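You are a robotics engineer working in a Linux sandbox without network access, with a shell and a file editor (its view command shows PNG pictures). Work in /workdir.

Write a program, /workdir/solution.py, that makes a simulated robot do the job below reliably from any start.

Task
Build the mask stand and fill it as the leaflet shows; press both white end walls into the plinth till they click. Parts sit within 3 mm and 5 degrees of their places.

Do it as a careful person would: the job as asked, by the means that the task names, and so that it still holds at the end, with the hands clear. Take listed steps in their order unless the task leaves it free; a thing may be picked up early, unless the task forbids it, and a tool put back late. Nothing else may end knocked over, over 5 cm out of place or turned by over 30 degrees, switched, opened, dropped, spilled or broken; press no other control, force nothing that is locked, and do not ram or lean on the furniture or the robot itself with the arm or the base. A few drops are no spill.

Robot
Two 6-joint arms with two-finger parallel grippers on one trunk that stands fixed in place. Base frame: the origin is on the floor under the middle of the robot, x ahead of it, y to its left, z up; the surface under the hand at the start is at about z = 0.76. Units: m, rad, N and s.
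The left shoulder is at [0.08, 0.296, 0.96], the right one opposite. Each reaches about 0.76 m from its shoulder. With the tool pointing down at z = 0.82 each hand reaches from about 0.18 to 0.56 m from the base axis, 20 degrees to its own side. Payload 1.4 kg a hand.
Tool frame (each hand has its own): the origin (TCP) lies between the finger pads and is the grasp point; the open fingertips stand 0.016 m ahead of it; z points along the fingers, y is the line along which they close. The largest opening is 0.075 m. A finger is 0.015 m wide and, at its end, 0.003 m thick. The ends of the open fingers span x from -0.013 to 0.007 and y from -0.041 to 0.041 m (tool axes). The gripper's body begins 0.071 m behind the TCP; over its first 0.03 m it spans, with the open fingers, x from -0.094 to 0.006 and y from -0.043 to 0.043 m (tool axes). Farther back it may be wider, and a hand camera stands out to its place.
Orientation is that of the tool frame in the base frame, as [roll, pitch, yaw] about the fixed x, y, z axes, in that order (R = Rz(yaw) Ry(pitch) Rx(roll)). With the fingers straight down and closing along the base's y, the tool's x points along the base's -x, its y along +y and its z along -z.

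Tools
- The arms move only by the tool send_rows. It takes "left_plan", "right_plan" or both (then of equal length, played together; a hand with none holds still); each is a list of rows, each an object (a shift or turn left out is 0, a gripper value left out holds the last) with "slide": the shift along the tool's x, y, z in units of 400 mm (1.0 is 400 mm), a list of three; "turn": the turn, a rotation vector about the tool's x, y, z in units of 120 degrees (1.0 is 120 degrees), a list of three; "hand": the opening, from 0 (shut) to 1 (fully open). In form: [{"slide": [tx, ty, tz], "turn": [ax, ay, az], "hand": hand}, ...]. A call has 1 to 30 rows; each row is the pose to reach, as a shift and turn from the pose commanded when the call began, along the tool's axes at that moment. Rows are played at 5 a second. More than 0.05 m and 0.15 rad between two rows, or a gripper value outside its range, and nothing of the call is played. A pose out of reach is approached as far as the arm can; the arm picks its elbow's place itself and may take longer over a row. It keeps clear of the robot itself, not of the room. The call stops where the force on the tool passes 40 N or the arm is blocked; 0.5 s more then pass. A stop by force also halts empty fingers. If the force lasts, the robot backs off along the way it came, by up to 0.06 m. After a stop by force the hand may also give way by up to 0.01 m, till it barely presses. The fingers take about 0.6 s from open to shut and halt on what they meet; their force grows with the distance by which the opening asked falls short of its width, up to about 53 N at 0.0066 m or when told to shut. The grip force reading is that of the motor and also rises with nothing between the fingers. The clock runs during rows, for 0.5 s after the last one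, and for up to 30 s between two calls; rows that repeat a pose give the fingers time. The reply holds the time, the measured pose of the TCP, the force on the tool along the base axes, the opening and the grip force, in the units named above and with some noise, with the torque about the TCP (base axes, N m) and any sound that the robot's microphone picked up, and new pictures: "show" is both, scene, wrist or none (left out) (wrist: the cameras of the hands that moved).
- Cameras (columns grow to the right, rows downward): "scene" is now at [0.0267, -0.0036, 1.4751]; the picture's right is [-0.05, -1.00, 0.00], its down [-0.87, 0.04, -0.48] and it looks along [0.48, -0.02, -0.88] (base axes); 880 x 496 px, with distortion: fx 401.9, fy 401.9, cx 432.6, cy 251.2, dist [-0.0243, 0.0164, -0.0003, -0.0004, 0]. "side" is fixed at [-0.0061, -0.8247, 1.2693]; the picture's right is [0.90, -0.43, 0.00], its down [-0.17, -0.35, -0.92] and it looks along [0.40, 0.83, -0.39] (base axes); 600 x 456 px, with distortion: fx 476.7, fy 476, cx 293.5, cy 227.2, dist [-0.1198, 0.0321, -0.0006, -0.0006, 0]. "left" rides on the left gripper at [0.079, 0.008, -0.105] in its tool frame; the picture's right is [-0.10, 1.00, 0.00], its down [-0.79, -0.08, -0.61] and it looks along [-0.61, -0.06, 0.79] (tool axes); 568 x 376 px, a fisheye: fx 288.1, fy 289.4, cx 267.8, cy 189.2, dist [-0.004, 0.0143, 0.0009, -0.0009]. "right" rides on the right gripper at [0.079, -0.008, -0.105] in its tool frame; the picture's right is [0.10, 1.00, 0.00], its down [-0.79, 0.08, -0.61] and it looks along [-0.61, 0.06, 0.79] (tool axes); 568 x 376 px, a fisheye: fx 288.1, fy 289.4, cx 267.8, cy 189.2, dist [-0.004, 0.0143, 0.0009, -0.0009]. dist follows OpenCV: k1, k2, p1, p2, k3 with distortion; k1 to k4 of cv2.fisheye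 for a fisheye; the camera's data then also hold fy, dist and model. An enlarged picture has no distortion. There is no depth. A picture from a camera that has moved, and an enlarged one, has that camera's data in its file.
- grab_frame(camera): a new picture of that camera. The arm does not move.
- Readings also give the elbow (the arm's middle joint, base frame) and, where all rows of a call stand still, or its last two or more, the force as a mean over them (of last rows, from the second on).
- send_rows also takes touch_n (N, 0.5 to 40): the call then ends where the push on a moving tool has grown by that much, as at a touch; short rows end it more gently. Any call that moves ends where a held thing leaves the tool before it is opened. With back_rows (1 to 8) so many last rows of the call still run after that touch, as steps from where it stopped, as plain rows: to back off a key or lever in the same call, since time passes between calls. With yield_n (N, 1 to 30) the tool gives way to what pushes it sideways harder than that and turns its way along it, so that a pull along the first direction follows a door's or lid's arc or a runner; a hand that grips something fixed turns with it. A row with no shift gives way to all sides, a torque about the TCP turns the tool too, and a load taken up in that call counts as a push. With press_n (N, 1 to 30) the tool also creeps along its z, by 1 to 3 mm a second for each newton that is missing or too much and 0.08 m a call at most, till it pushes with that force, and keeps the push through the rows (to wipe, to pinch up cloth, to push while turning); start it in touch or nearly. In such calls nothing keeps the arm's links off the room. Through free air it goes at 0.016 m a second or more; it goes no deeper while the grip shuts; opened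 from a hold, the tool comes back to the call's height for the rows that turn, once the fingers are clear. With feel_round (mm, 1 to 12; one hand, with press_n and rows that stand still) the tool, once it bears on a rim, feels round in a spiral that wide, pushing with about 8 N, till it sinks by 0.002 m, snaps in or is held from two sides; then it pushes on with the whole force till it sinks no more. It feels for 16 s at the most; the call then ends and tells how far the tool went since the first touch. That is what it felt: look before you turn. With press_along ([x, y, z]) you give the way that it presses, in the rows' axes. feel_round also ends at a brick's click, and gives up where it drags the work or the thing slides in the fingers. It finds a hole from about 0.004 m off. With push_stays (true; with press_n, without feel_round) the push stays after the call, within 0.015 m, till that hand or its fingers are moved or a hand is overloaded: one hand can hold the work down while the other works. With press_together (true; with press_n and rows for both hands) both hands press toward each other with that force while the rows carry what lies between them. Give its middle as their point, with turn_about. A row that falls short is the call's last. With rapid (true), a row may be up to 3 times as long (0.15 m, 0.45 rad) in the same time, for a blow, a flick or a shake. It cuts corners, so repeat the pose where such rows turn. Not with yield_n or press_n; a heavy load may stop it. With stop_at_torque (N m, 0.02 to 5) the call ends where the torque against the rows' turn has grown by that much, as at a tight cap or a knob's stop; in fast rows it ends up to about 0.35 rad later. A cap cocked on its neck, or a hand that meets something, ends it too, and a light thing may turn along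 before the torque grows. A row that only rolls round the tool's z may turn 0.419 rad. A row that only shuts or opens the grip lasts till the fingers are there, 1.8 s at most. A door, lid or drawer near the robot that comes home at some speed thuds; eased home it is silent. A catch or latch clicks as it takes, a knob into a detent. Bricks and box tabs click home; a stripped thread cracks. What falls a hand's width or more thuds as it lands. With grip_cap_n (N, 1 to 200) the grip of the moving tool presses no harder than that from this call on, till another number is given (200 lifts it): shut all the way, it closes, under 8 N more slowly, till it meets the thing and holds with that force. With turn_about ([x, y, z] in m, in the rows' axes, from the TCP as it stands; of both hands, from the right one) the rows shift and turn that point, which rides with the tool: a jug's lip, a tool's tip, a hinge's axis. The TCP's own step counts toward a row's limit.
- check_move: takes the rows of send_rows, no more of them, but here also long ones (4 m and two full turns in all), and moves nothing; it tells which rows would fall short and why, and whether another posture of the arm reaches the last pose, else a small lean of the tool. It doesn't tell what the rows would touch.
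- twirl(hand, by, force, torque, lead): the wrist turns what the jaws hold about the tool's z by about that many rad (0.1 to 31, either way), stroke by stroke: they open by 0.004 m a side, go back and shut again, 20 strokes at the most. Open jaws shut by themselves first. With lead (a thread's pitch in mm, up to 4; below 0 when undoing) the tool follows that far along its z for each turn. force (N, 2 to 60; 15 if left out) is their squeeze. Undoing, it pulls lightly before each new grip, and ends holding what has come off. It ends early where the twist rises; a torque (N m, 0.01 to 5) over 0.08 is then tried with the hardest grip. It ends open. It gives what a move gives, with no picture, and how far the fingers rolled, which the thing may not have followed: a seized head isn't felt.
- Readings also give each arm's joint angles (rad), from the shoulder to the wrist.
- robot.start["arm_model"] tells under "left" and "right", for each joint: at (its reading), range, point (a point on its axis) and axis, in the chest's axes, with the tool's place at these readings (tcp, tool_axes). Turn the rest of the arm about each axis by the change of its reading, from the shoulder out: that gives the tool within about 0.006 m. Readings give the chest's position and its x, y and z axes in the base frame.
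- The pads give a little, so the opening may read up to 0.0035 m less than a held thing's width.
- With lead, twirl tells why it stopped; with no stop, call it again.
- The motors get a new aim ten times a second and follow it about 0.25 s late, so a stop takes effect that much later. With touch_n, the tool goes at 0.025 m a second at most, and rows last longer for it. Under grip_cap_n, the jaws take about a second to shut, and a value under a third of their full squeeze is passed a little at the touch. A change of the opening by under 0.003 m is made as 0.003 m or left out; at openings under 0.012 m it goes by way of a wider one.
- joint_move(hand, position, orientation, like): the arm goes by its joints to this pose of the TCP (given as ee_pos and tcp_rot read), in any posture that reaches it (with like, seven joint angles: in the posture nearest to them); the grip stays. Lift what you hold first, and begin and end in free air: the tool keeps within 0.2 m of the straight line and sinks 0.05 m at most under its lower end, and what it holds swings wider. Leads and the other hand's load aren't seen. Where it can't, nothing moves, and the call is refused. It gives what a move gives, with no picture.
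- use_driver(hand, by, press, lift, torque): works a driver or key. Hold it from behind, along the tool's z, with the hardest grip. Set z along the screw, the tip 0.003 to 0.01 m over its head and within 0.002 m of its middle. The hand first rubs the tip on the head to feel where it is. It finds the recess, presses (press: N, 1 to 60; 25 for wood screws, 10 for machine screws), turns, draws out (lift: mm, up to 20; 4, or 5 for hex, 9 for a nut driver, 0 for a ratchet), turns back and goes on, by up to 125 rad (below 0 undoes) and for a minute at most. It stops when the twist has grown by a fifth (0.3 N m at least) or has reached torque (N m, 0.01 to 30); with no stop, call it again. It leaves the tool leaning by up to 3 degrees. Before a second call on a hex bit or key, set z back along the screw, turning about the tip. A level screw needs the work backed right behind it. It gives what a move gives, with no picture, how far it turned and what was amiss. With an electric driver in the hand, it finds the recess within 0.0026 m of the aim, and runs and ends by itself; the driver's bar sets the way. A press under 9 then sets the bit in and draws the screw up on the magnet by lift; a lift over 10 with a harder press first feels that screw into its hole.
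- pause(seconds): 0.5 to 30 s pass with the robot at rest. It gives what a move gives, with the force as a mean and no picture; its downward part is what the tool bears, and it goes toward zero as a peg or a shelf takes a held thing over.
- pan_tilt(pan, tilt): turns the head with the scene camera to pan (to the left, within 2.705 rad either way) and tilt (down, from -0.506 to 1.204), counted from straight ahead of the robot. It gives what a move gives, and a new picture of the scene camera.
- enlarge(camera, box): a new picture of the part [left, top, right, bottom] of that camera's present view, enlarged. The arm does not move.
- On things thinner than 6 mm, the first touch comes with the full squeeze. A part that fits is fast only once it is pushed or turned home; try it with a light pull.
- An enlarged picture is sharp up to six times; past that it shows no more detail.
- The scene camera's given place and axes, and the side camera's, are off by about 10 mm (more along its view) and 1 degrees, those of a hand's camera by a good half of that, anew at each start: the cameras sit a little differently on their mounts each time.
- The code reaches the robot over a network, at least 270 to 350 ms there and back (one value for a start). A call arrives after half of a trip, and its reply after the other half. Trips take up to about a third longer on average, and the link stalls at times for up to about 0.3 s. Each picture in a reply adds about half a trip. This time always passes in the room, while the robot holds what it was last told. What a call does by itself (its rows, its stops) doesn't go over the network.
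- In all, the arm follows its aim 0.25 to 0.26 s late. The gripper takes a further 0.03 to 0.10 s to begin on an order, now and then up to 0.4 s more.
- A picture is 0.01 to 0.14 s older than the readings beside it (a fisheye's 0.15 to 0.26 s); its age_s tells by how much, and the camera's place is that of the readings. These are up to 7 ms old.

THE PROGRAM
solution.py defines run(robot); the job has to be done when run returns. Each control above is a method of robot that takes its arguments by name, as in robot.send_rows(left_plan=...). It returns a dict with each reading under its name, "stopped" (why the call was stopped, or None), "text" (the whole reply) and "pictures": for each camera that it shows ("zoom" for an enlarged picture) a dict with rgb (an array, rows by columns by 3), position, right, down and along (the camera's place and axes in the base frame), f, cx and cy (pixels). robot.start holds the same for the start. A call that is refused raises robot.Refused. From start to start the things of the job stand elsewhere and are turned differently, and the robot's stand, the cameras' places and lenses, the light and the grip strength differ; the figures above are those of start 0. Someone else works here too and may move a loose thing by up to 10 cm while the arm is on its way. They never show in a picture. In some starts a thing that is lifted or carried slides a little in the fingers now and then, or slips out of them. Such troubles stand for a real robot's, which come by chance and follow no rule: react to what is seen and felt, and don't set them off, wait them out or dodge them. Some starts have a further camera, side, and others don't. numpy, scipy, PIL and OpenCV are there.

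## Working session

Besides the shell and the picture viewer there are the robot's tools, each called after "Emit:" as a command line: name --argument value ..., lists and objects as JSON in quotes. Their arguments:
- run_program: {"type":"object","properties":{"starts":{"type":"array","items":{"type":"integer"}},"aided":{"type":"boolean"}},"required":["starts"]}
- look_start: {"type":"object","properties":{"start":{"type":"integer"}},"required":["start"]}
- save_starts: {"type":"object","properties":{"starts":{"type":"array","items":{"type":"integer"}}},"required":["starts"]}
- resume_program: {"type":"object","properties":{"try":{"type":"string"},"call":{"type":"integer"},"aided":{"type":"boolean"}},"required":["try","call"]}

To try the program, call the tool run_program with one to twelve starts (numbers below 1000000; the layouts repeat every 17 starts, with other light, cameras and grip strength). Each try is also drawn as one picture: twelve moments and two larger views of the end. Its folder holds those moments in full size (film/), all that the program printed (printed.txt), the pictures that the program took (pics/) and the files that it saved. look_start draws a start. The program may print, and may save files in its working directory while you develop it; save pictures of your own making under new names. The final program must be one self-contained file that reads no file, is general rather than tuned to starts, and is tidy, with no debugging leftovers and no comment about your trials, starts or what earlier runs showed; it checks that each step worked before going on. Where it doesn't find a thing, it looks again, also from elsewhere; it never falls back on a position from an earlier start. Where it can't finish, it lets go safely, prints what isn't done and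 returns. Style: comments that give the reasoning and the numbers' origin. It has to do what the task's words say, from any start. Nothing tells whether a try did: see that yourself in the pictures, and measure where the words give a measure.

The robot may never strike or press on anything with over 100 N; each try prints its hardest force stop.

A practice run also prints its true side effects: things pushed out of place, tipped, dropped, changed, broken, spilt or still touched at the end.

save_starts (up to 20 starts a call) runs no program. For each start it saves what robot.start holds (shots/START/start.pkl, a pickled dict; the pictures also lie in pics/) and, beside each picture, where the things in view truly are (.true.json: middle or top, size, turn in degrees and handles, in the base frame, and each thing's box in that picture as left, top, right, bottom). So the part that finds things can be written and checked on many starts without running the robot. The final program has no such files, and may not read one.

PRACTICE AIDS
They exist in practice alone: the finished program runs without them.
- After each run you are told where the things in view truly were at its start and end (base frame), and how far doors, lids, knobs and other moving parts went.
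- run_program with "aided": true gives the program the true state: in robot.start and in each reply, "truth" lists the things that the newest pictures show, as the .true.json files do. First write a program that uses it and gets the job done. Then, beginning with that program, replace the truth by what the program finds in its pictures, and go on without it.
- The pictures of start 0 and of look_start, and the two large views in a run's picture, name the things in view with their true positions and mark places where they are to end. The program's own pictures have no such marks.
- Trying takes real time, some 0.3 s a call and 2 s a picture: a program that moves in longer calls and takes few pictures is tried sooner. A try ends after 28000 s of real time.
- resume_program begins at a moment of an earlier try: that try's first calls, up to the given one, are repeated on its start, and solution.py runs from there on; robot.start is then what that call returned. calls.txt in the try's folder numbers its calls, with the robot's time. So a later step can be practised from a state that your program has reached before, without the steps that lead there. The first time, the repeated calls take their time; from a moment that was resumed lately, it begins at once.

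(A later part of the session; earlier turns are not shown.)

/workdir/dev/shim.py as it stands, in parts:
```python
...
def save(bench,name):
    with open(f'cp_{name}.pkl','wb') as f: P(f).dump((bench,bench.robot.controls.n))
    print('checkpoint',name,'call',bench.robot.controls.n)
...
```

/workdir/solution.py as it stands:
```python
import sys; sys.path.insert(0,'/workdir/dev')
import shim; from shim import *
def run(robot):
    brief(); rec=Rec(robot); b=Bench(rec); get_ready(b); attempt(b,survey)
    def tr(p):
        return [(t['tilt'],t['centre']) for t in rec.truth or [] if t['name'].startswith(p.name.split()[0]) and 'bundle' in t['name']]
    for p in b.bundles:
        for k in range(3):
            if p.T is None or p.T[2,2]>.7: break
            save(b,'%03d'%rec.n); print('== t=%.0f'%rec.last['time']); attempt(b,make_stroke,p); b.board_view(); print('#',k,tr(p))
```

```bash
cd /workdir; cp dev/flow.py solution.py; cat dev/flow.py; cat dev/ev.sh
```

```text
import sys; sys.path.insert(0,'/workdir/dev')
import shim; from shim import *
def run(robot): full(robot)
#!/bin/bash
# events of a run, on one line
for r in "$@"; do echo "--- $r"; grep -v "^[0-9]\|\] look\|^cand\|checkpoint\|^touch\|^push" /workdir/runs/$r/log.txt | python3 -c "
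import sys,re
o=[]
for l in sys.stdin:
    l=' '.join(l.split())
    v=[float(x) for x in re.findall(r'-?\d[\d.]*',l)]
    if l.startswith(('dip','in ')): l='%s%.0f'%(l[0],min(v[2],v[5]) if l[0]=='d' else max(v[2],v[5]))
    if l.startswith('stage'): l='s%.0f'%((v[4]+v[7])/2)
    if l.startswith('steer'): l='^' if max(v[2],v[5])>5 else '.'
    if l.startswith('lying'): rise=v[-1]; continue
    if l.startswith('stroker'): st='<%s r%.2f sl%.0f>'%(l[8],rise,v[-1]); continue
    if l.startswith(('start','sized','floor')): continue
    if l.startswith('end '): l=st+('SLIP' if abs(v[0])+abs(v[2])>30 else 'end')
    if l.startswith('truth'): continue
    if l.startswith('short'): l='sh%.0f(%.0f,%.0f)'%(v[0],v[1],v[4])
    if l.startswith('again'): l='P%s%s%.0f'%(l[6],l.split()[3].upper(),v[0])
    if l.startswith('handover'): l='handover'
    if l.startswith('plan'): l='plan'+l.split()[-1]
    if l=='drop 0': continue
    if l.startswith('seat'): l='S(%.1f %.1f %.1f%s)'%(*v[2:5],' !%.2f'%v[1] if v[1]<.75 else '')
    l=l.replace('heard: ','').replace('; the commanded pose is now the measured one','').replace('== t=','\n ').replace(\"'\",'')
    l=re.sub(r'^\[\d+\] (snap|pop)',r'\1',l)
    if 'trouble' in l and 'was stopped' in l: continue
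    o.append(l)
print(' '.join(o))" | cut -c1-${W:-400}; done
```

Emit:
run_program --starts '[203,204,205,207,208,210,212,214,215,216,218,219]' --aided true

```text
start 203: the program ran to its end; ended at 1662 s after 651 calls; force stops 0; side effects: none; picture: runs/060_start203/film.png
truly, at the start (base frame, m): green panel middle [0.25, 0.317, 0.794], turned -90.0 degrees; orange panel middle [0.305, 0.317, 0.8], turned -90.0 degrees; blue panel middle [0.36, 0.317, 0.806], turned -90.0 degrees; yellow mask bundle middle [0.423, 0.315, 0.813], turned -90.0 degrees; blue mask bundle middle [0.589, 0.372, 0.782], turned -114.0 degrees; header rail middle [0.562, -0.152, 0.766], turned 82.0 degrees; grooved end wall middle [0.305, -0.11, 0.836], turned -90.0 degrees; grooved end wall middle [0.305, -0.195, 0.836], turned -90.0 degrees; mask stand plinth middle [0.325, 0.07, 0.782], turned -90.0 degrees; grey parts board middle [0.365, 0.08, 0.773], turned -90.0 degrees; wet wipe pack middle [0.284, 0.588, 0.785], turned -40.0 degrees; travel wipe sachet middle [0.303, 0.638, 0.815], turned -78.0 degrees; wet wipe pack middle [0.452, 0.609, 0.836], turned -7.0 degrees; wet wipe pack middle [0.364, 0.659, 0.785], turned -37.0 degrees; wet wipe pack middle [0.558, 0.562, 0.785], turned -4.0 degrees; wet wipe pack middle [0.542, 0.665, 0.876], turned -87.0 degrees
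truly, at the end (base frame, m): green panel middle [0.277, 0.07, 0.816], turned -90.0 degrees; orange panel middle [0.324, 0.07, 0.822], turned -90.0 degrees; blue panel middle [0.372, 0.069, 0.828], turned -90.0 degrees; yellow mask bundle middle [0.301, 0.07, 0.835], turned 91.0 degrees; blue mask bundle middle [0.348, 0.071, 0.839], turned 90.0 degrees; header rail middle [0.324, 0.069, 0.911], turned -90.0 degrees; grooved end wall middle [0.324, 0.167, 0.844], turned -90.0 degrees; grooved end wall middle [0.324, -0.029, 0.844], turned -90.0 degrees; wet wipe pack middle [0.452, 0.609, 0.836], turned -7.0 degrees; travel wipe sachet middle [0.303, 0.638, 0.815], turned -78.0 degrees; wet wipe pack middle [0.284, 0.588, 0.785], turned -40.0 degrees; kitchen scale tare button middle [0.504, -0.455, 0.779], slid to -0.0 (shut 0.0, open 0.002); packing card middle [0.45, -0.61, 0.76], turned -86.0 degrees; wet wipe pack middle [0.364, 0.659, 0.785], turned -37.0 degrees; wet wipe pack middle [0.542, 0.665, 0.876], turned -87.0 degrees; wet wipe pack middle [0.558, 0.562, 0.785], turned -4.0 degrees
truly, parts that move: kitchen scale tare button slides from 0 (shut) to 2 (open) mm: -0 at the start, -0 to -0 on the way, -0 at the end
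# end t=1662 real=2325 calls=651

start 204: the program ran to its end; ended at 1413 s after 568 calls; force stops 0; side effects: none; picture: runs/060_start204/film.png
truly, at the start (base frame, m): green panel middle [0.25, 0.218, 0.794], turned -90.0 degrees; orange panel middle [0.305, 0.217, 0.8], turned -90.0 degrees; blue panel middle [0.36, 0.217, 0.806], turned -90.0 degrees; yellow mask bundle middle [0.453, 0.19, 0.813], turned -103.0 degrees; blue mask bundle middle [0.566, 0.182, 0.776], turned -90.0 degrees; header rail middle [0.511, -0.326, 0.793], turned -16.0 degrees; grooved end wall middle [0.305, -0.21, 0.836], turned -90.0 degrees; grooved end wall middle [0.321, -0.294, 0.836], turned -87.0 degrees; mask stand plinth middle [0.325, -0.03, 0.782], turned -90.0 degrees; grey parts board middle [0.365, -0.02, 0.773], turned -90.0 degrees; wet wipe pack middle [0.284, 0.488, 0.785], turned -40.0 degrees; wet wipe pack middle [0.452, 0.509, 0.836], turned -7.0 degrees; travel wipe sachet middle [0.303, 0.538, 0.815], turned -78.0 degrees; wet wipe pack middle [0.364, 0.559, 0.785], turned -37.0 degrees; wet wipe pack middle [0.558, 0.462, 0.785], turned -4.0 degrees; wet wipe pack middle [0.542, 0.565, 0.876], turned -88.0 degrees
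truly, at the end (base frame, m): green panel middle [0.277, -0.03, 0.816], turned -90.0 degrees; orange panel middle [0.323, -0.03, 0.822], turned -90.0 degrees; blue panel middle [0.371, -0.031, 0.828], turned -90.0 degrees; yellow mask bundle middle [0.301, -0.031, 0.835], turned -90.0 degrees; blue mask bundle middle [0.347, -0.029, 0.839], turned -90.0 degrees; header rail middle [0.324, -0.03, 0.911], turned 90.0 degrees; grooved end wall middle [0.324, 0.068, 0.844], turned -90.0 degrees; grooved end wall middle [0.324, -0.128, 0.844], turned -90.0 degrees; travel wipe sachet middle [0.303, 0.538, 0.815], turned -78.0 degrees; wet wipe pack middle [0.452, 0.509, 0.836], turned -7.0 degrees; wet wipe pack middle [0.284, 0.488, 0.785], turned -40.0 degrees; wet wipe pack middle [0.364, 0.559, 0.785], turned -37.0 degrees; wet wipe pack middle [0.542, 0.565, 0.876], turned -88.0 degrees; wet wipe pack middle [0.447, 0.648, 0.834], turned -165.0 degrees; kitchen scale tare button middle [0.504, -0.555, 0.779], slid to -0.0 (shut 0.0, open 0.002); wet wipe pack middle [0.414, 0.656, 0.785], turned -33.0 degrees
truly, parts that move: kitchen scale tare button slides from 0 (shut) to 2 (open) mm: -0 at the start, -0 to -0 on the way, -0 at the end
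# end t=1413 real=2078 calls=568

start 205: the program ran to its end; ended at 1285 s after 526 calls; force stops 0; side effects: none; picture: runs/060_start205/film.png
truly, at the start (base frame, m): green panel middle [0.3, 0.217, 0.794], turned -90.0 degrees; orange panel middle [0.355, 0.217, 0.8], turned -90.0 degrees; blue panel middle [0.41, 0.217, 0.806], turned -90.0 degrees; yellow mask bundle middle [0.477, 0.263, 0.813], turned -106.0 degrees; blue mask bundle middle [0.546, 0.246, 0.817], turned 93.0 degrees; header rail middle [0.526, -0.02, 0.793], turned -120.0 degrees; grooved end wall middle [0.355, -0.21, 0.836], turned -90.0 degrees; grooved end wall middle [0.355, -0.295, 0.836], turned -90.0 degrees; travel wipe sachet middle [0.353, 0.538, 0.815], turned -78.0 degrees; mask stand plinth middle [0.375, -0.03, 0.782], turned -90.0 degrees; wet wipe pack middle [0.334, 0.488, 0.785], turned -40.0 degrees; grey parts board middle [0.415, -0.02, 0.773], turned -90.0 degrees; travel wipe sachet middle [0.283, 0.666, 0.766], turned -126.0 degrees; wet wipe pack middle [0.414, 0.559, 0.785], turned -37.0 degrees; travel wipe sachet middle [0.303, 0.697, 0.778], turned -114.0 degrees; wet wipe pack middle [0.502, 0.509, 0.836], turned -7.0 degrees
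truly, at the end (base frame, m): green panel middle [0.328, -0.03, 0.816], turned -91.0 degrees; orange panel middle [0.374, -0.031, 0.822], turned -90.0 degrees; blue panel middle [0.422, -0.031, 0.828], turned -90.0 degrees; yellow mask bundle middle [0.351, -0.03, 0.835], turned 89.0 degrees; blue mask bundle middle [0.398, -0.031, 0.839], turned 89.0 degrees; header rail middle [0.374, -0.031, 0.911], turned -91.0 degrees; grooved end wall middle [0.375, 0.068, 0.844], turned -91.0 degrees; grooved end wall middle [0.374, -0.128, 0.844], turned -90.0 degrees; travel wipe sachet middle [0.353, 0.538, 0.815], turned -78.0 degrees; wet wipe pack middle [0.502, 0.509, 0.836], turned -7.0 degrees; wet wipe pack middle [0.334, 0.488, 0.785], turned -40.0 degrees; wet wipe pack middle [0.414, 0.559, 0.785], turned -37.0 degrees; wet wipe pack middle [0.592, 0.565, 0.876], turned -87.0 degrees; wet wipe pack middle [0.497, 0.648, 0.834], turned -165.0 degrees; wet wipe pack middle [0.464, 0.656, 0.785], turned -33.0 degrees; kitchen scale tare button middle [0.554, -0.555, 0.779], slid to -0.0 (shut 0.0, open 0.002)
truly, parts that move: kitchen scale tare button slides from 0 (shut) to 2 (open) mm: -0 at the start, -0 to -0 on the way, -0 at the end
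# end t=1285 real=2049 calls=526

start 207: the program ran to its end; ended at 2035 s after 797 calls; force stops 0; side effects: none; picture: runs/060_start207/film.png
truly, at the start (base frame, m): green panel middle [0.3, 0.267, 0.794], turned -90.0 degrees; orange panel middle [0.355, 0.267, 0.8], turned -90.0 degrees; blue panel middle [0.41, 0.267, 0.806], turned -90.0 degrees; yellow mask bundle middle [0.495, 0.056, 0.813], turned 75.0 degrees; blue mask bundle middle [0.558, 0.324, 0.817], turned -98.0 degrees; header rail middle [0.606, -0.063, 0.766], turned 85.0 degrees; grooved end wall middle [0.355, -0.16, 0.836], turned -90.0 degrees; grooved end wall middle [0.355, -0.245, 0.836], turned -90.0 degrees; mask stand plinth middle [0.375, 0.02, 0.782], turned -90.0 degrees; grey parts board middle [0.415, 0.03, 0.773], turned -90.0 degrees; wet wipe pack middle [0.334, 0.538, 0.785], turned -40.0 degrees; travel wipe sachet middle [0.353, 0.588, 0.815], turned -78.0 degrees; wet wipe pack middle [0.502, 0.559, 0.836], turned -7.0 degrees; wet wipe pack middle [0.414, 0.609, 0.785], turned -37.0 degrees; wet wipe pack middle [0.608, 0.512, 0.785], turned -4.0 degrees; wet wipe pack middle [0.592, 0.615, 0.876], turned -87.0 degrees
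truly, at the end (base frame, m): green panel middle [0.325, 0.018, 0.816], turned -89.0 degrees; orange panel middle [0.372, 0.019, 0.822], turned -89.0 degrees; blue panel middle [0.419, 0.021, 0.828], turned -89.0 degrees; yellow mask bundle middle [0.347, 0.019, 0.835], turned 91.0 degrees; blue mask bundle middle [0.395, 0.019, 0.839], turned 91.0 degrees; header rail middle [0.372, 0.019, 0.911], turned -89.0 degrees; grooved end wall middle [0.37, 0.118, 0.844], turned -89.0 degrees; grooved end wall middle [0.373, -0.078, 0.844], turned -89.0 degrees; travel wipe sachet middle [0.353, 0.588, 0.815], turned -78.0 degrees; wet wipe pack middle [0.334, 0.538, 0.785], turned -40.0 degrees; wet wipe pack middle [0.502, 0.559, 0.836], turned -7.0 degrees; wet wipe pack middle [0.414, 0.609, 0.785], turned -37.0 degrees; wet wipe pack middle [0.592, 0.615, 0.876], turned -87.0 degrees; kitchen scale tare button middle [0.554, -0.505, 0.779], slid to -0.0 (shut 0.0, open 0.002); wet wipe pack middle [0.497, 0.698, 0.834], turned -165.0 degrees; wet wipe pack middle [0.464, 0.706, 0.785], turned -33.0 degrees
truly, parts that move: kitchen scale tare button slides from 0 (shut) to 2 (open) mm: -0 at the start, -0 to -0 on the way, -0 at the end
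# end t=2035 real=2807 calls=797

start 208: the program ran to its end; ended at 1743 s after 669 calls; force stops 0; side effects: none; picture: runs/060_start208/film.png
truly, at the start (base frame, m): green panel middle [0.4, 0.267, 0.794], turned -90.0 degrees; orange panel middle [0.455, 0.267, 0.8], turned -90.0 degrees; blue panel middle [0.51, 0.267, 0.806], turned -90.0 degrees; yellow mask bundle middle [0.573, 0.265, 0.813], turned -90.0 degrees; blue mask bundle middle [0.653, 0.167, 0.817], turned 68.0 degrees; header rail middle [0.361, -0.144, 0.793], turned 91.0 degrees; grooved end wall middle [0.455, -0.16, 0.836], turned -90.0 degrees; grooved end wall middle [0.455, -0.245, 0.836], turned -90.0 degrees; wet wipe pack middle [0.434, 0.538, 0.785], turned -40.0 degrees; travel wipe sachet middle [0.453, 0.588, 0.815], turned -78.0 degrees; travel wipe sachet middle [0.383, 0.716, 0.766], turned -126.0 degrees; travel wipe sachet middle [0.403, 0.747, 0.778], turned -114.0 degrees; wet wipe pack middle [0.514, 0.609, 0.785], turned -37.0 degrees; wet wipe pack middle [0.602, 0.559, 0.836], turned -7.0 degrees; kitchen scale tare button middle [0.654, -0.505, 0.779], slid to -0.0 (shut 0.0, open 0.002); wet wipe pack middle [0.564, 0.706, 0.785], turned -33.0 degrees
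truly, at the end (base frame, m): green panel middle [0.421, 0.019, 0.816], turned -88.0 degrees; orange panel middle [0.469, 0.021, 0.822], turned -88.0 degrees; blue panel middle [0.516, 0.023, 0.828], turned -87.0 degrees; yellow mask bundle middle [0.445, 0.02, 0.835], turned -88.0 degrees; blue mask bundle middle [0.492, 0.022, 0.839], turned 93.0 degrees; header rail middle [0.469, 0.021, 0.911], turned 92.0 degrees; grooved end wall middle [0.465, 0.119, 0.844], turned -88.0 degrees; grooved end wall middle [0.473, -0.077, 0.844], turned -88.0 degrees; travel wipe sachet middle [0.453, 0.588, 0.815], turned -78.0 degrees; wet wipe pack middle [0.434, 0.538, 0.785], turned -40.0 degrees; wet wipe pack middle [0.602, 0.559, 0.836], turned -7.0 degrees; wet wipe pack middle [0.514, 0.609, 0.785], turned -37.0 degrees; travel wipe sachet middle [0.383, 0.716, 0.766], turned -126.0 degrees; travel wipe sachet middle [0.403, 0.747, 0.778], turned -114.0 degrees; wet wipe pack middle [0.597, 0.698, 0.834], turned -165.0 degrees; wet wipe pack middle [0.692, 0.615, 0.876], turned -88.0 degrees
truly, parts that move: kitchen scale tare button slides from 0 (shut) to 2 (open) mm: -0 at the start, -0 to -0 on the way, -0 at the end
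# end t=1742 real=2555 calls=669

start 210: the program ran to its end; ended at 1381 s after 522 calls; force stops 0; side effects: none; picture: runs/060_start210/film.png
truly, at the start (base frame, m): green panel middle [0.35, 0.217, 0.794], turned -90.0 degrees; orange panel middle [0.405, 0.217, 0.8], turned -90.0 degrees; blue panel middle [0.46, 0.217, 0.806], turned -90.0 degrees; yellow mask bundle middle [0.527, 0.175, 0.813], turned 85.0 degrees; blue mask bundle middle [0.587, 0.215, 0.817], turned -90.0 degrees; header rail middle [0.553, -0.051, 0.793], turned -86.0 degrees; grooved end wall middle [0.405, -0.21, 0.836], turned -90.0 degrees; grooved end wall middle [0.405, -0.295, 0.836], turned -90.0 degrees; mask stand plinth middle [0.425, -0.03, 0.782], turned -90.0 degrees; grey parts board middle [0.465, -0.02, 0.773], turned -90.0 degrees; kitchen scale tare button middle [0.604, -0.555, 0.779], slid to -0.0 (shut 0.0, open 0.002); wet wipe pack middle [0.384, 0.488, 0.785], turned -40.0 degrees; travel wipe sachet middle [0.403, 0.538, 0.815], turned -78.0 degrees
truly, at the end (base frame, m): green panel middle [0.377, -0.03, 0.816], turned -90.0 degrees; orange panel middle [0.424, -0.03, 0.822], turned -90.0 degrees; blue panel middle [0.471, -0.03, 0.828], turned -90.0 degrees; yellow mask bundle middle [0.4, -0.03, 0.835], turned 90.0 degrees; blue mask bundle middle [0.447, -0.03, 0.839], turned -90.0 degrees; header rail middle [0.424, -0.03, 0.911], turned -90.0 degrees; grooved end wall middle [0.424, 0.068, 0.844], turned -90.0 degrees; grooved end wall middle [0.424, -0.128, 0.844], turned -90.0 degrees; travel wipe sachet middle [0.403, 0.538, 0.815], turned -78.0 degrees; wet wipe pack middle [0.384, 0.488, 0.785], turned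 -40.0 degrees; wet wipe pack middle [0.464, 0.559, 0.785], turned -37.0 degrees; wet wipe pack middle [0.552, 0.509, 0.836], turned -7.0 degrees; travel wipe sachet middle [0.333, 0.666, 0.766], turned -126.0 degrees; travel wipe sachet middle [0.353, 0.697, 0.778], turned -114.0 degrees; wet wipe pack middle [0.547, 0.648, 0.834], turned -165.0 degrees; wet wipe pack middle [0.642, 0.565, 0.876], turned -88.0 degrees
truly, parts that move: kitchen scale tare button slides from 0 (shut) to 2 (open) mm: -0 at the start, -0 to -0 on the way, -0 at the end
# end t=1381 real=2092 calls=522

start 212: the program ran to its end; ended at 1706 s after 620 calls; force stops 0; side effects: none; picture: runs/060_start212/film.png
truly, at the start (base frame, m): green panel middle [0.35, 0.167, 0.794], turned -90.0 degrees; orange panel middle [0.405, 0.167, 0.8], turned -90.0 degrees; blue panel middle [0.46, 0.167, 0.806], turned -90.0 degrees; yellow mask bundle middle [0.54, 0.211, 0.813], turned -91.0 degrees; blue mask bundle middle [0.609, 0.068, 0.817], turned -106.0 degrees; header rail middle [0.653, -0.268, 0.766], turned 87.0 degrees; grooved end wall middle [0.405, -0.26, 0.836], turned -90.0 degrees; grooved end wall middle [0.405, -0.345, 0.836], turned -90.0 degrees; mask stand plinth middle [0.425, -0.08, 0.782], turned -90.0 degrees; grey parts board middle [0.465, -0.07, 0.773], turned -90.0 degrees; wet wipe pack middle [0.384, 0.438, 0.785], turned -40.0 degrees; travel wipe sachet middle [0.403, 0.488, 0.815], turned -78.0 degrees; wet wipe pack middle [0.552, 0.459, 0.836], turned -7.0 degrees
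truly, at the end (base frame, m): green panel middle [0.377, -0.08, 0.816], turned -90.0 degrees; orange panel middle [0.424, -0.08, 0.822], turned -90.0 degrees; blue panel middle [0.471, -0.08, 0.828], turned -90.0 degrees; yellow mask bundle middle [0.402, -0.079, 0.835], turned -90.0 degrees; blue mask bundle middle [0.449, -0.08, 0.839], turned -90.0 degrees; header rail middle [0.692, -0.36, 0.766], turned 92.0 degrees; grooved end wall middle [0.424, 0.018, 0.844], turned -90.0 degrees; grooved end wall middle [0.425, -0.178, 0.844], turned -90.0 degrees; travel wipe sachet middle [0.403, 0.488, 0.815], turned -78.0 degrees; wet wipe pack middle [0.384, 0.438, 0.785], turned -40.0 degrees; wet wipe pack middle [0.464, 0.509, 0.785], turned -37.0 degrees; wet wipe pack middle [0.552, 0.459, 0.836], turned -7.0 degrees; travel wipe sachet middle [0.333, 0.616, 0.766], turned -126.0 degrees; wet wipe pack middle [0.547, 0.598, 0.834], turned -165.0 degrees; travel wipe sachet middle [0.353, 0.647, 0.778], turned -114.0 degrees; wet wipe pack middle [0.514, 0.606, 0.785], turned -33.0 degrees
truly, parts that move: kitchen scale tare button slides from 0 (shut) to 2 (open) mm: -0 at the start, -0 to -0 on the way, -0 at the end
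Not finished: the fingers missed the header rail.
Not done: the header rail is not in its place.
# end t=1706 real=2341 calls=620

start 214: the program ran to its end; ended at 1477 s after 576 calls; force stops 0; side effects: none; picture: runs/060_start214/film.png
truly, at the start (base frame, m): green panel middle [0.35, 0.167, 0.794], turned -90.0 degrees; orange panel middle [0.405, 0.167, 0.8], turned -90.0 degrees; blue panel middle [0.46, 0.167, 0.806], turned -90.0 degrees; yellow mask bundle middle [0.523, 0.165, 0.813], turned -90.0 degrees; blue mask bundle middle [0.611, 0.063, 0.817], turned 93.0 degrees; header rail middle [0.325, -0.274, 0.793], turned -92.0 degrees; grooved end wall middle [0.405, -0.26, 0.836], turned -90.0 degrees; grooved end wall middle [0.405, -0.345, 0.836], turned -90.0 degrees; travel wipe sachet middle [0.403, 0.488, 0.815], turned -78.0 degrees; wet wipe pack middle [0.384, 0.438, 0.785], turned -40.0 degrees; mask stand plinth middle [0.425, -0.08, 0.782], turned -90.0 degrees; travel wipe sachet middle [0.333, 0.616, 0.766], turned -126.0 degrees; grey parts board middle [0.465, -0.07, 0.773], turned -90.0 degrees; wet wipe pack middle [0.464, 0.509, 0.785], turned -37.0 degrees; travel wipe sachet middle [0.353, 0.647, 0.778], turned -114.0 degrees; wet wipe pack middle [0.552, 0.459, 0.836], turned -7.0 degrees
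truly, at the end (base frame, m): green panel middle [0.378, -0.081, 0.816], turned -90.0 degrees; orange panel middle [0.425, -0.08, 0.822], turned -90.0 degrees; blue panel middle [0.472, -0.08, 0.828], turned -89.0 degrees; yellow mask bundle middle [0.401, -0.081, 0.835], turned -89.0 degrees; blue mask bundle middle [0.449, -0.081, 0.839], turned 90.0 degrees; header rail middle [0.424, -0.08, 0.911], turned 90.0 degrees; grooved end wall middle [0.424, 0.018, 0.844], turned -90.0 degrees; grooved end wall middle [0.425, -0.178, 0.844], turned -90.0 degrees; travel wipe sachet middle [0.403, 0.488, 0.815], turned -78.0 degrees; wet wipe pack middle [0.384, 0.438, 0.785], turned -40.0 degrees; wet wipe pack middle [0.464, 0.509, 0.785], turned -37.0 degrees; wet wipe pack middle [0.552, 0.459, 0.836], turned -7.0 degrees; travel wipe sachet middle [0.333, 0.616, 0.766], turned -126.0 degrees; wet wipe pack middle [0.547, 0.598, 0.834], turned -165.0 degrees; travel wipe sachet middle [0.353, 0.647, 0.778], turned -114.0 degrees; wet wipe pack middle [0.514, 0.606, 0.785], turned -33.0 degrees
truly, parts that move: kitchen scale tare button slides from 0 (shut) to 2 (open) mm: -0 at the start, -0 to -0 on the way, -0 at the end
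# end t=1477 real=2223 calls=576

start 215: the program ran to its end; ended at 1929 s after 716 calls; force stops 0; side effects: none; picture: runs/060_start215/film.png
truly, at the start (base frame, m): green panel middle [0.4, 0.168, 0.794], turned -90.0 degrees; orange panel middle [0.455, 0.168, 0.8], turned -90.0 degrees; blue panel middle [0.51, 0.168, 0.806], turned -90.0 degrees; yellow mask bundle middle [0.576, 0.219, 0.813], turned 97.0 degrees; blue mask bundle middle [0.637, 0.165, 0.817], turned -90.0 degrees; header rail middle [0.698, -0.184, 0.773], turned 106.0 degrees; grooved end wall middle [0.455, -0.26, 0.836], turned -90.0 degrees; grooved end wall middle [0.455, -0.345, 0.836], turned -90.0 degrees; travel wipe sachet middle [0.453, 0.488, 0.815], turned -78.0 degrees; wet wipe pack middle [0.434, 0.438, 0.785], turned -40.0 degrees; travel wipe sachet middle [0.383, 0.616, 0.766], turned -126.0 degrees; travel wipe sachet middle [0.403, 0.647, 0.778], turned -114.0 degrees; wet wipe pack middle [0.514, 0.509, 0.785], turned -37.0 degrees; wet wipe pack middle [0.602, 0.459, 0.836], turned -7.0 degrees; wet wipe pack middle [0.564, 0.606, 0.785], turned -33.0 degrees; wet wipe pack middle [0.597, 0.598, 0.834], turned -165.0 degrees
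truly, at the end (base frame, m): green panel middle [0.427, -0.079, 0.816], turned -90.0 degrees; orange panel middle [0.474, -0.08, 0.822], turned -90.0 degrees; blue panel middle [0.521, -0.079, 0.828], turned -90.0 degrees; yellow mask bundle middle [0.45, -0.078, 0.835], turned 90.0 degrees; blue mask bundle middle [0.498, -0.08, 0.839], turned -90.0 degrees; header rail middle [0.705, -0.197, 0.773], turned 105.0 degrees; grooved end wall middle [0.474, 0.019, 0.844], turned -90.0 degrees; grooved end wall middle [0.474, -0.177, 0.844], turned -90.0 degrees; travel wipe sachet middle [0.453, 0.488, 0.815], turned -78.0 degrees; wet wipe pack middle [0.434, 0.438, 0.785], turned -40.0 degrees; wet wipe pack middle [0.514, 0.509, 0.785], turned -37.0 degrees; travel wipe sachet middle [0.383, 0.616, 0.766], turned -126.0 degrees; travel wipe sachet middle [0.403, 0.647, 0.778], turned -114.0 degrees; wet wipe pack middle [0.602, 0.459, 0.836], turned -7.0 degrees; wet wipe pack middle [0.597, 0.598, 0.834], turned -165.0 degrees; wet wipe pack middle [0.564, 0.606, 0.785], turned -33.0 degrees
truly, parts that move: kitchen scale tare button slides from 0 (shut) to 2 (open) mm: -0 at the start, -0 to -0 on the way, -0 at the end
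Not finished: the fingers missed the header rail.
Not done: the header rail is not in its place.
# end t=1929 real=2578 calls=716

start 216: the program ran to its end; ended at 2127 s after 819 calls; force stops 1, the hardest at 42 N; side effects: none; picture: runs/060_start216/film.png
truly, at the start (base frame, m): green panel middle [0.3, 0.217, 0.794], turned -90.0 degrees; orange panel middle [0.355, 0.217, 0.8], turned -90.0 degrees; blue panel middle [0.41, 0.217, 0.806], turned -90.0 degrees; yellow mask bundle middle [0.612, 0.021, 0.784], turned -91.0 degrees; blue mask bundle middle [0.499, 0.218, 0.817], turned -111.0 degrees; header rail middle [0.607, -0.221, 0.766], turned 85.0 degrees; grooved end wall middle [0.355, -0.21, 0.836], turned -90.0 degrees; grooved end wall middle [0.355, -0.295, 0.836], turned -90.0 degrees; mask stand plinth middle [0.375, -0.03, 0.782], turned -90.0 degrees; wet wipe pack middle [0.334, 0.488, 0.785], turned -40.0 degrees; grey parts board middle [0.415, -0.02, 0.773], turned -90.0 degrees; travel wipe sachet middle [0.353, 0.538, 0.815], turned -78.0 degrees; kitchen scale tare button middle [0.554, -0.555, 0.779], slid to -0.0 (shut 0.0, open 0.002); wet wipe pack middle [0.502, 0.509, 0.836], turned -7.0 degrees; wet wipe pack middle [0.414, 0.559, 0.785], turned -37.0 degrees; wet wipe pack middle [0.608, 0.462, 0.785], turned -4.0 degrees
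truly, at the end (base frame, m): green panel middle [0.326, -0.029, 0.816], turned -90.0 degrees; orange panel middle [0.373, -0.029, 0.822], turned -90.0 degrees; blue panel middle [0.42, -0.029, 0.828], turned -90.0 degrees; yellow mask bundle middle [0.349, -0.029, 0.835], turned -90.0 degrees; blue mask bundle middle [0.396, -0.029, 0.839], turned 90.0 degrees; header rail middle [0.373, -0.029, 0.911], turned 90.0 degrees; grooved end wall middle [0.372, 0.069, 0.844], turned -90.0 degrees; grooved end wall middle [0.373, -0.127, 0.844], turned -90.0 degrees; travel wipe sachet middle [0.353, 0.538, 0.815], turned -78.0 degrees; wet wipe pack middle [0.334, 0.488, 0.785], turned -40.0 degrees; wet wipe pack middle [0.502, 0.509, 0.836], turned -7.0 degrees; wet wipe pack middle [0.414, 0.559, 0.785], turned -37.0 degrees; wet wipe pack middle [0.592, 0.565, 0.876], turned -88.0 degrees; wet wipe pack middle [0.497, 0.648, 0.834], turned -165.0 degrees; wet wipe pack middle [0.464, 0.656, 0.785], turned -33.0 degrees; kitchen scale tare button middle [0.554, -0.555, 0.779], slid to -0.0 (shut 0.0, open 0.002)
truly, parts that move: kitchen scale tare button slides from 0 (shut) to 2 (open) mm: -0 at the start, -0 to -0 on the way, -0 at the end
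# end t=2127 real=2696 calls=819

start 218: the program ran to its end; ended at 1195 s after 492 calls; force stops 0; side effects: none; picture: runs/060_start218/film.png
truly, at the start (base frame, m): green panel middle [0.25, 0.218, 0.794], turned -90.0 degrees; orange panel middle [0.305, 0.217, 0.8], turned -90.0 degrees; blue panel middle [0.36, 0.217, 0.806], turned -90.0 degrees; yellow mask bundle middle [0.5, 0.268, 0.813], turned 83.0 degrees; blue mask bundle middle [0.489, 0.08, 0.817], turned 75.0 degrees; header rail middle [0.409, -0.333, 0.793], turned -85.0 degrees; grooved end wall middle [0.305, -0.21, 0.836], turned -90.0 degrees; grooved end wall middle [0.333, -0.294, 0.836], turned -89.0 degrees; mask stand plinth middle [0.325, -0.03, 0.782], turned -90.0 degrees; grey parts board middle [0.365, -0.02, 0.773], turned -90.0 degrees; wet wipe pack middle [0.284, 0.488, 0.785], turned -40.0 degrees; wet wipe pack middle [0.452, 0.509, 0.836], turned -7.0 degrees; travel wipe sachet middle [0.303, 0.538, 0.815], turned -78.0 degrees
truly, at the end (base frame, m): green panel middle [0.278, -0.03, 0.816], turned -90.0 degrees; orange panel middle [0.325, -0.03, 0.822], turned -90.0 degrees; blue panel middle [0.372, -0.03, 0.828], turned -90.0 degrees; yellow mask bundle middle [0.302, -0.03, 0.835], turned -90.0 degrees; blue mask bundle middle [0.348, -0.031, 0.839], turned 90.0 degrees; header rail middle [0.325, -0.029, 0.911], turned 90.0 degrees; grooved end wall middle [0.324, 0.068, 0.844], turned -90.0 degrees; grooved end wall middle [0.325, -0.128, 0.844], turned -90.0 degrees; wet wipe pack middle [0.452, 0.509, 0.836], turned -7.0 degrees; travel wipe sachet middle [0.303, 0.538, 0.815], turned -78.0 degrees; wet wipe pack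 middle [0.284, 0.488, 0.785], turned -40.0 degrees; wet wipe pack middle [0.364, 0.559, 0.785], turned -37.0 degrees; wet wipe pack middle [0.542, 0.565, 0.876], turned -87.0 degrees; wet wipe pack middle [0.447, 0.648, 0.834], turned -165.0 degrees; kitchen scale tare button middle [0.504, -0.555, 0.779], slid to -0.0 (shut 0.0, open 0.002); wet wipe pack middle [0.414, 0.656, 0.785], turned -33.0 degrees
truly, parts that move: kitchen scale tare button slides from 0 (shut) to 2 (open) mm: -0 at the start, -0 to -0 on the way, -0 at the end
# end t=1195 real=1885 calls=492

start 219: the program ran to its end; ended at 1755 s after 703 calls; force stops 0; side effects: none; picture: runs/060_start219/film.png
truly, at the start (base frame, m): green panel middle [0.4, 0.317, 0.794], turned -90.0 degrees; orange panel middle [0.455, 0.317, 0.8], turned -90.0 degrees; blue panel middle [0.51, 0.317, 0.806], turned -90.0 degrees; yellow mask bundle middle [0.708, 0.13, 0.789], turned -90.0 degrees; blue mask bundle middle [0.654, 0.405, 0.817], turned -85.0 degrees; header rail middle [0.535, -0.258, 0.793], turned -14.0 degrees; grooved end wall middle [0.455, -0.11, 0.836], turned -90.0 degrees; grooved end wall middle [0.455, -0.195, 0.836], turned -90.0 degrees; wet wipe pack middle [0.434, 0.588, 0.785], turned -40.0 degrees; travel wipe sachet middle [0.453, 0.638, 0.815], turned -78.0 degrees; travel wipe sachet middle [0.383, 0.766, 0.766], turned -126.0 degrees; wet wipe pack middle [0.514, 0.659, 0.785], turned -37.0 degrees; travel wipe sachet middle [0.403, 0.797, 0.778], turned -114.0 degrees; kitchen scale tare button middle [0.654, -0.455, 0.779], slid to -0.0 (shut 0.0, open 0.002); packing card middle [0.6, -0.61, 0.76], turned -86.0 degrees; wet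 wipe pack middle [0.602, 0.609, 0.836], turned -7.0 degrees
truly, at the end (base frame, m): green panel middle [0.426, 0.07, 0.816], turned -90.0 degrees; orange panel middle [0.474, 0.07, 0.822], turned -90.0 degrees; blue panel middle [0.521, 0.07, 0.828], turned -90.0 degrees; yellow mask bundle middle [0.451, 0.071, 0.835], turned -90.0 degrees; blue mask bundle middle [0.498, 0.069, 0.839], turned 90.0 degrees; header rail middle [0.474, 0.07, 0.911], turned 90.0 degrees; grooved end wall middle [0.474, 0.168, 0.844], turned -90.0 degrees; grooved end wall middle [0.473, -0.028, 0.844], turned -90.0 degrees; wet wipe pack middle [0.434, 0.588, 0.785], turned -40.0 degrees; travel wipe sachet middle [0.453, 0.638, 0.815], turned -78.0 degrees; wet wipe pack middle [0.602, 0.609, 0.836], turned -7.0 degrees; wet wipe pack middle [0.514, 0.659, 0.785], turned -37.0 degrees; kitchen scale tare button middle [0.654, -0.455, 0.779], slid to -0.0 (shut 0.0, open 0.002); packing card middle [0.6, -0.61, 0.76], turned -86.0 degrees; travel wipe sachet middle [0.383, 0.766, 0.766], turned -126.0 degrees; travel wipe sachet middle [0.403, 0.797, 0.778], turned -114.0 degrees
truly, parts that move: kitchen scale tare button slides from 0 (shut) to 2 (open) mm: -0 at the start, -0 to -0 on the way, -0 at the end
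# end t=1755 real=2487 calls=703
```

```bash
cd /workdir; W=900 dev/ev.sh 060_start212 060_start215 | tail -n 60 | cut -c1-500 | grep -n "" | sed -n '1,60p' | grep -v "^.*: *$" | awk 'length>0' | tail -45
```

```text
1:--- 060_start212
3: 83 [left wall] 
4: 93 [left wall] plan1.0 skid 0.24 6 d-7 . . . i-9 S(-0.2 -0.2 1.7) 
5: 191 [right wall] plan0.9 skid 0.12 3 d-8 . . . i-8 s3 S(1.0 -0.3 0.9) snap PlL25 snap PrR28 
6: 388 [blue panel] plan2.9 d-15 i-14 s69 s47 s17 s2 S(0.4 -0.0 1.0) 
7: 522 [orange panel] plan1.7 d-15 i-14 s57 s36 s10 s1 S(-0.3 0.1 1.3) 
8: 656 [green panel] plan1.4 d-10 i-9 s74 s53 s19 s0 S(0.1 -0.5 -0.1) 
9: 776 [yellow bundle] plan2.3 d-14 i-14 s12 s1 S(0.4 -1.3 0.3) S(-1.1 -0.2 0.3) S(0.1 2.0 0.3) S(0.8 2.5 0.2) S(-0.5 2.3 0.2) S(1.0 1.5 0.2) S(1.0 1.1 0.5) 
10: 1018 [blue bundle] plan4.5 handover d-18 i-15 s64 s32 s6 s1 S(0.3 -2.1 0.8) S(0.0 -0.9 0.9) S(-1.3 -0.8 0.8) S(0.7 -0.4 0.8) S(0.7 -0.4 1.2) 
11: 1283 [header rail] plan6.2 trouble the fingers missed the header rail 
12: 1342 [header rail] plan5.3 trouble the fingers missed the header rail 
13: 1413 [header rail] plan5.3 trouble the fingers missed the header rail 
14: 1485 [header rail] plan5.3 trouble the fingers missed the header rail 
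15: 1558 [header rail] plan5.5 trouble the fingers missed the header rail 
16: 1625 [header rail] plan6.0 trouble the fingers missed the header rail Not finished: the fingers missed the header rail. Not done: the header rail is not in its place. # end t=1706 real=2341 calls=620
17:--- 060_start215
19: 76 [left wall] 
20: 86 [left wall] plan1.2 trouble the left wall slid in the fingers 
21: 132 [left wall] plan0.9 skid 0.09 5 d-9 . . i-10 S(0.1 -0.3 1.3) 
22: 229 [left wall] plan1.5 skid 0.27 6 d-7 . . . . . i-7 s6 s1 S(0.1 0.0 1.7) snap PlL17 snap PrR18 
23: 441 [blue panel] plan5.0 drop 0.03 d-17 i-18 s74 pop s46 snap s29 S(0.2 -0.0 0.4) 
24: 569 [orange panel] plan3.4 drop 0.015 pop d-11 i-11 s70 s44 s16 S(0.4 -0.0 -0.0) 
25: 697 [green panel] plan2.2 drop 0.015 d-11 i-11 s72 s49 s20 s16 S(0.1 1.1 0.6) pop PlL29 snap PrR15 snap PlL17 
26: 927 [yellow bundle] plan7.5 handover handover d-4 i-5 s38 s7 S(1.6 -0.7 -0.0) S(-0.1 0.8 0.0) S(0.1 0.7 0.1) 
27: 1205 [blue bundle] plan10.7 handover handover d-16 i-15 s66 s44 s18 s3 S(1.1 -1.3 0.1) S(0.0 -3.7 0.3) S(0.1 -0.8 0.1) S(0.2 -1.0 0.2) 
28: 1528 [header rail] plan6.3 trouble the fingers missed the header rail 
29: 1581 [header rail] plan6.6 trouble the fingers missed the header rail 
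30: 1650 [header rail] plan6.4 trouble the fingers missed the header rail 
31: 1720 [header rail] plan6.3 trouble the fingers missed the header rail 
32: 1782 [header rail] plan6.7 trouble the fingers missed the header rail 
33: 1849 [header rail] plan6.3 trouble the fingers missed the header rail Not finished: the fingers missed the header rail. Not done: the header rail is not in its place. # end t=1929 real=2578 calls=716
```

```bash
cd /workdir; for s in 212 215; do echo == $s; awk '/plan header/{f=1} f' runs/060_start$s/log.txt | grep -vE "^[0-9]+ [lr] [0-9]+ " | sed -E 's/sag \[[^]]*\]//; s/move \[[^]]*\]//; s/views.*//' | cut -c1-170 | head -36; done
```

```text
== 212
plan header rail 6.2
506 r f q [-0.15  0.7   1.65  0.03  1.51 -0.03]  err [-1  2 -9  3 -4 -2]  [2.1 -0.3 1.8 | 0.0 -0.3 0.2] 
  [508] look r d[-0.8 2.2 1.5 | 0.4 1.0 -0.5] all:981/0.90 headerr:387/0.94 
509 r f q [-0.15  0.9   1.49 -0.02  1.5  -0.03]  err [ 1 -2  1 -6  2  1]  [1.2 -0.0 1.6 | -0.1 -0.4 -0.1] 
  [510] look r d[0.7 0.8 -1.7 | -0.1 0.4 -0.2] all:238/0.75 headerr:93/0.84 
511 r f q [-0.15  0.9   1.46  0.02  1.51 -0.02]  err [ 0  1 -5  2  0  3]  [0.9 -0.1 0.9 | 0.1 -0.1 -0.1] 
512 r f q [-0.15  0.9   1.46  0.02  1.51 -0.03]  err [ 0  2 -2  0 -4 -1]  [0.2 0.3 -0.6 | 0.1 0.0 0.1] 
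513 r f! q [-0.15  0.93  1.47 -0.05  1.51 -0.03]  err [  0 -12  -3 -31   1   2]  [9.5 -1.5 12.2 | -0.3 -2.6 -0.1] 
floor [ 9.13 -1.53 10.29]
514 r f! q [-0.15  0.93  1.47 -0.06  1.51 -0.03]  err [  1 -19  -8 -27   0   2]  [11.5 -1.2 17.1 | -0.4 -3.0 -0.0] 
floor [11.08 -1.24 10.2 ]
515 r f! q [-0.15  0.94  1.46 -0.09  1.51 -0.02]  err [  0 -21  -9 -44  -4   3]  [15.9 -1.5 21.3 | -0.4 -4.3 0.0] 
floor [15.3  -1.57  9.44]
trouble the fingers missed the header rail
checkpoint 520 call 520
== t=1342 ['header rail']
522 r f q [-0.69 -0.02  1.75  1.05  0.89 -1.31]  err [ 3 -2  1 -6  0  3]  [1.2 0.4 0.9 | -0.2 -0.3 0.1] 
plan header rail 5.3
525 r f q [-0.15  0.85  1.29  0.46  1.53 -0.03]  err [-3 -2  3 -6 -1 -2]  [0.4 -1.5 0.5 | -0.0 -0.3 -0.1] 
  [527] look r d[-0.0 2.5 2.9 | 0.3 0.9 -0.1] all:1043/0.82 headerr:468/0.69 
528 r f q [-0.15  1.07  1.05  0.46  1.53 -0.04]  err [ 0  0  0 -6  3  0]  [1.4 -0.8 0.8 | -0.2 -0.3 -0.1] 
  [529] look r d[0.2 -1.3 -2.3 | -0.2 1.4 -0.8] all:271/0.75 headerr:121/0.70 
530 r f q [-0.15  1.05  1.05  0.49  1.51 -0.05]  err [ 0 -8  0  5  1 -1]  [0.3 -0.2 4.0 | -0.1 -0.2 0.0] 
531 r f q [-0.16  1.06  1.05  0.48  1.51 -0.05]  err [-2  3 -2  1 -1 -1]  [-0.2 -0.9 -1.2 | 0.0 0.1 -0.0] 
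532 r f q [-0.15  1.06  1.05  0.48  1.51 -0.05]  err [ 0  4 -1  3 -2  0]  [-1.0 0.2 -2.4 | 0.1 0.3 0.0] 
533 r f! q [-0.16  1.07  1.06  0.42  1.51 -0.05]  err [ -2 -18 -10 -12  -2  -2]  [8.9 -2.2 14.5 | -0.3 -2.3 0.0] 
floor [ 8.52 -2.24 12.68]
534 r f! q [-0.15  1.07  1.06  0.4   1.51 -0.05]  err [  0 -23 -14 -20   1   0]  [12.9 -2.1 19.6 | -0.5 -3.2 -0.0] 
floor [12.49 -2.13 12.85]
535 r f! q [-0.16  1.08  1.06  0.37  1.52 -0.05]  err [ -3 -29 -14 -36   6   0]  [17.1 -5.5 24.4 | -1.0 -4.4 -0.4] 
floor [16.48 -5.51 12.74]
trouble the fingers missed the header rail
checkpoint 540 call 540
== t=1413 ['header rail']
542 r f q [-0.69 -0.02  1.76  1.05  0.89 -1.31]  err [ 1 -4  7 -4  2  2]  [-0.5 0.8 -0.7 | -0.1 0.0 -0.0] 
plan header rail 5.3
== 215
plan header rail 6.3
603 r f q [-0.06  0.95  1.19  0.26  1.35 -0.21]  err [ 0 -3  4 -5 -5  4]  [0.3 1.3 1.3 | 0.4 -0.2 0.0] 
  [605] look r d[-4.1 0.8 1.6 | -0.3 2.3 -0.9] all:1193/0.92 headerr:432/0.95 
606 r f q [-0.05  1.27  0.71  0.42  1.32 -0.22]  err [-1  0 -6  1 -2 -1]  [1.0 -0.6 1.7 | 0.0 -0.2 0.0] 
  [607] look r d[0.8 0.6 -2.5 | -0.1 -0.9 -0.2] all:329/0.85 headerr:164/0.96 
608 r f q [-0.04  1.26  0.71  0.42  1.36 -0.19]  err [-1  2 -1 -2 -2 -2]  [0.4 -0.2 -0.4 | 0.0 -0.1 0.1] 
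609 r f! q [-0.03  1.28  0.72  0.34  1.36 -0.19]  err [  0  -6  -7 -31  -3   1]  [9.1 0.5 11.0 | 0.1 -2.6 0.1] 
floor [9.02 0.38 8.94]
610 r f! q [-0.03  1.29  0.71  0.36  1.35 -0.19]  err [  0 -11 -23  -1  -5   0]  [7.7 0.7 15.5 | 0.1 -2.0 0.2] 
floor [7.67 0.69 8.46]
611 r f! q [-0.04  1.29  0.72  0.32  1.36 -0.18]  err [ -3 -19 -12 -27  -3   3]  [11.7 -1.9 20.1 | 0.2 -3.3 -0.2] 
floor [11.53 -1.94  8.03]
trouble the fingers missed the header rail
checkpoint 616 call 616
== t=1581 ['header rail']
618 r f q [-0.75 -0.05  1.78  1.08  0.88 -1.43]  err [ 0 -1  1  4  1 -3]  [-0.8 0.6 -0.5 | 0.1 0.2 0.1] 
plan header rail 6.6
621 r f q [-0.07  0.96  1.17  0.28  1.33 -0.21]  err [ 3 -2  0  3 -1  2]  [-0.4 2.1 0.5 | 0.1 0.1 0.1] 
  [623] look r d[-3.9 -1.0 2.8 | -0.5 2.2 -1.5] all:1173/0.92 headerr:430/0.97 
624 r f q [-0.05  1.26  0.72  0.4   1.33 -0.21]  err [  0  -2   5 -10   1   1]  [1.2 -0.1 0.6 | -0.0 -0.4 -0.1] 
  [625] look r d[0.5 3.0 -4.6 | 0.8 0.5 1.7] all:320/0.82 headerr:168/0.81 
626 r f q [-0.04  1.19  0.89  0.26  1.36 -0.16]  err [ 0  3 -1  1  2 -1]  [-0.3 -0.5 -1.6 | -0.1 0.1 -0.0] 
627 r f q [-0.04  1.19  0.88  0.26  1.36 -0.16]  err [ 2  5 -5  5 -2  1]  [-0.6 1.5 -1.8 | 0.1 0.3 0.1] 
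628 r f q [-0.05  1.19  0.89  0.26  1.36 -0.16]  err [-1  0  4  4  1  2]  [-1.8 -0.9 -2.2 | 0.1 0.5 -0.2] 
629 r f! q [-0.04  1.21  0.89  0.2   1.35 -0.16]  err [  1  -7 -11 -14  -7   0]  [6.8 1.3 10.9 | 0.2 -1.9 0.3] 
floor [6.78 1.27 8.8 ]
630 r f! q [-0.04  1.22  0.89  0.18  1.36 -0.16]  err [ -1 -15  -7 -21  -1   2]  [8.7 -0.7 15.3 | 0.0 -2.5 -0.1] 
floor [ 8.6  -0.72  8.18]
631 r f! q [-0.04  1.22  0.9   0.16  1.36 -0.16]  err [  0 -20  -4 -38  -3  -1]  [12.1 -0.1 20.2 | -0.1 -3.6 0.2] 
floor [11.93 -0.18  8.03]
trouble the fingers missed the header rail
checkpoint 636 call 636
== t=1650 ['header rail']
638 r f q [-0.75 -0.06  1.79  1.06  0.87 -1.42]  err [ 4 -7  4 -8  2  6]  [0.8 0.8 1.2 | -0.3 -0.3 -0.0] 
plan header rail 6.4
641 r f q [-0.05  0.92  1.26  0.21  1.4  -0.18]  err [-3  3 -5  8 -5 -5]  [-0.5 -1.0 -0.8 | 0.0 0.3 0.3] 
```

```bash
cd /workdir; python3 - <<'E'
from PIL import Image
fs=['060_start212/o508','060_start212/o510','060_start212/o529','060_start215/o605','060_start215/o607','060_start215/o625']
W=Image.new('RGB',(568*3,568*2))
for i,f in enumerate(fs):
    im=Image.open(f'runs/{f}.jpg').crop((0,0,568,568)); W.paste(im,(568*(i%3),568*(i//3)))
W.save('v/a.png')
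E
for d in runs/05[345]_* runs/060_*; do n=${d##*start}; case $((n%17)) in 3|8|11|12|16) echo "$d L$((n%17)): $(awk '/plan header/{f=1} f' $d/log.txt | grep -E '^floor|^trouble|^plan|^handover' | sed -E 's/floor \[ *([-0-9.]+) +([-0-9.]+) +([-0-9.]+) *\]/f\3/; s/plan header rail /|/; s/handover.*/H/; s/trouble the fingers missed.*/MISS/' | tr '\n' ' ' | cut -c1-150)";; esac; done
```

```text
runs/053_start139 L3: |4.9 f11.34 f10.5 f10.64 H 
runs/053_start144 L8: |6.2 f7.3 f2.89 f0.5 trouble the header rail slid in the fingers |5.8 f7.73 f7.09 f1.43 H 
runs/053_start147 L11: |6.0 f-1.09 H 
runs/053_start148 L12: 
runs/053_start152 L16: |4.3 f2.61 f2.47 f3.16 trouble no hand gets a good grip on the header rail trouble no hand gets a good grip on the header rail H 
runs/054_start164 L11: |6.1 f8.92 f8.38 f7.56 MISS |6.3 trouble the right arm can't reach that far |6.3 f8.69 f8.25 f7.6 MISS |6.9 f5.12 f-1.87 H 
runs/054_start165 L12: 
runs/054_start169 L16: |4.4 f5.13 f3.52 f3.5 H 
runs/055_start173 L3: |4.9 f8.39 f0.88 H 
runs/055_start178 L8: |6.1 f1.04 f1.42 f0.69 H trouble the header rail does not sit in its place |1.4 
runs/055_start181 L11: |6.1 f7.87 f-0.48 H 
runs/055_start182 L12: |4.9 f16.55 f15.72 f15.9 MISS |4.6 f13.98 f13.05 f11.52 trouble the header rail slid in the fingers |4.7 f14.5 f10.22 f8.36 H 
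runs/055_start186 L16: |4.4 f6.65 f2.92 f2.8 trouble the right arm can't reach that far H 
runs/060_start203 L16: |4.4 trouble the right arm can't reach that far |4.5 f4.83 f4.61 f4.84 H 
runs/060_start207 L3: |5.0 f4.94 f2.21 f-0.2 H 
runs/060_start212 L8: |6.2 f10.29 f10.2 f9.44 MISS |5.3 f12.68 f12.85 f12.74 MISS |5.3 f16.7 f16.63 f15.7 MISS |5.3 f15.66 f15.15 f15.09 MISS |5.5 f13.95 f14.08 f13.12 MISS
runs/060_start215 L11: |6.3 f8.94 f8.46 f8.03 MISS |6.6 f8.8 f8.18 f8.03 MISS |6.4 f9.58 f9.76 f9.2 MISS |6.3 f9.11 f9.06 f8.11 MISS |6.7 f9.75 f8.82 f8.87 MISS |6.3 f9.39 f
runs/060_start216 L12: |5.0 f12.37 f8.2 f2.02 trouble the header rail slid in the fingers |4.5 trouble the header rail is not where it was |4.7 trouble the header rail is no
```

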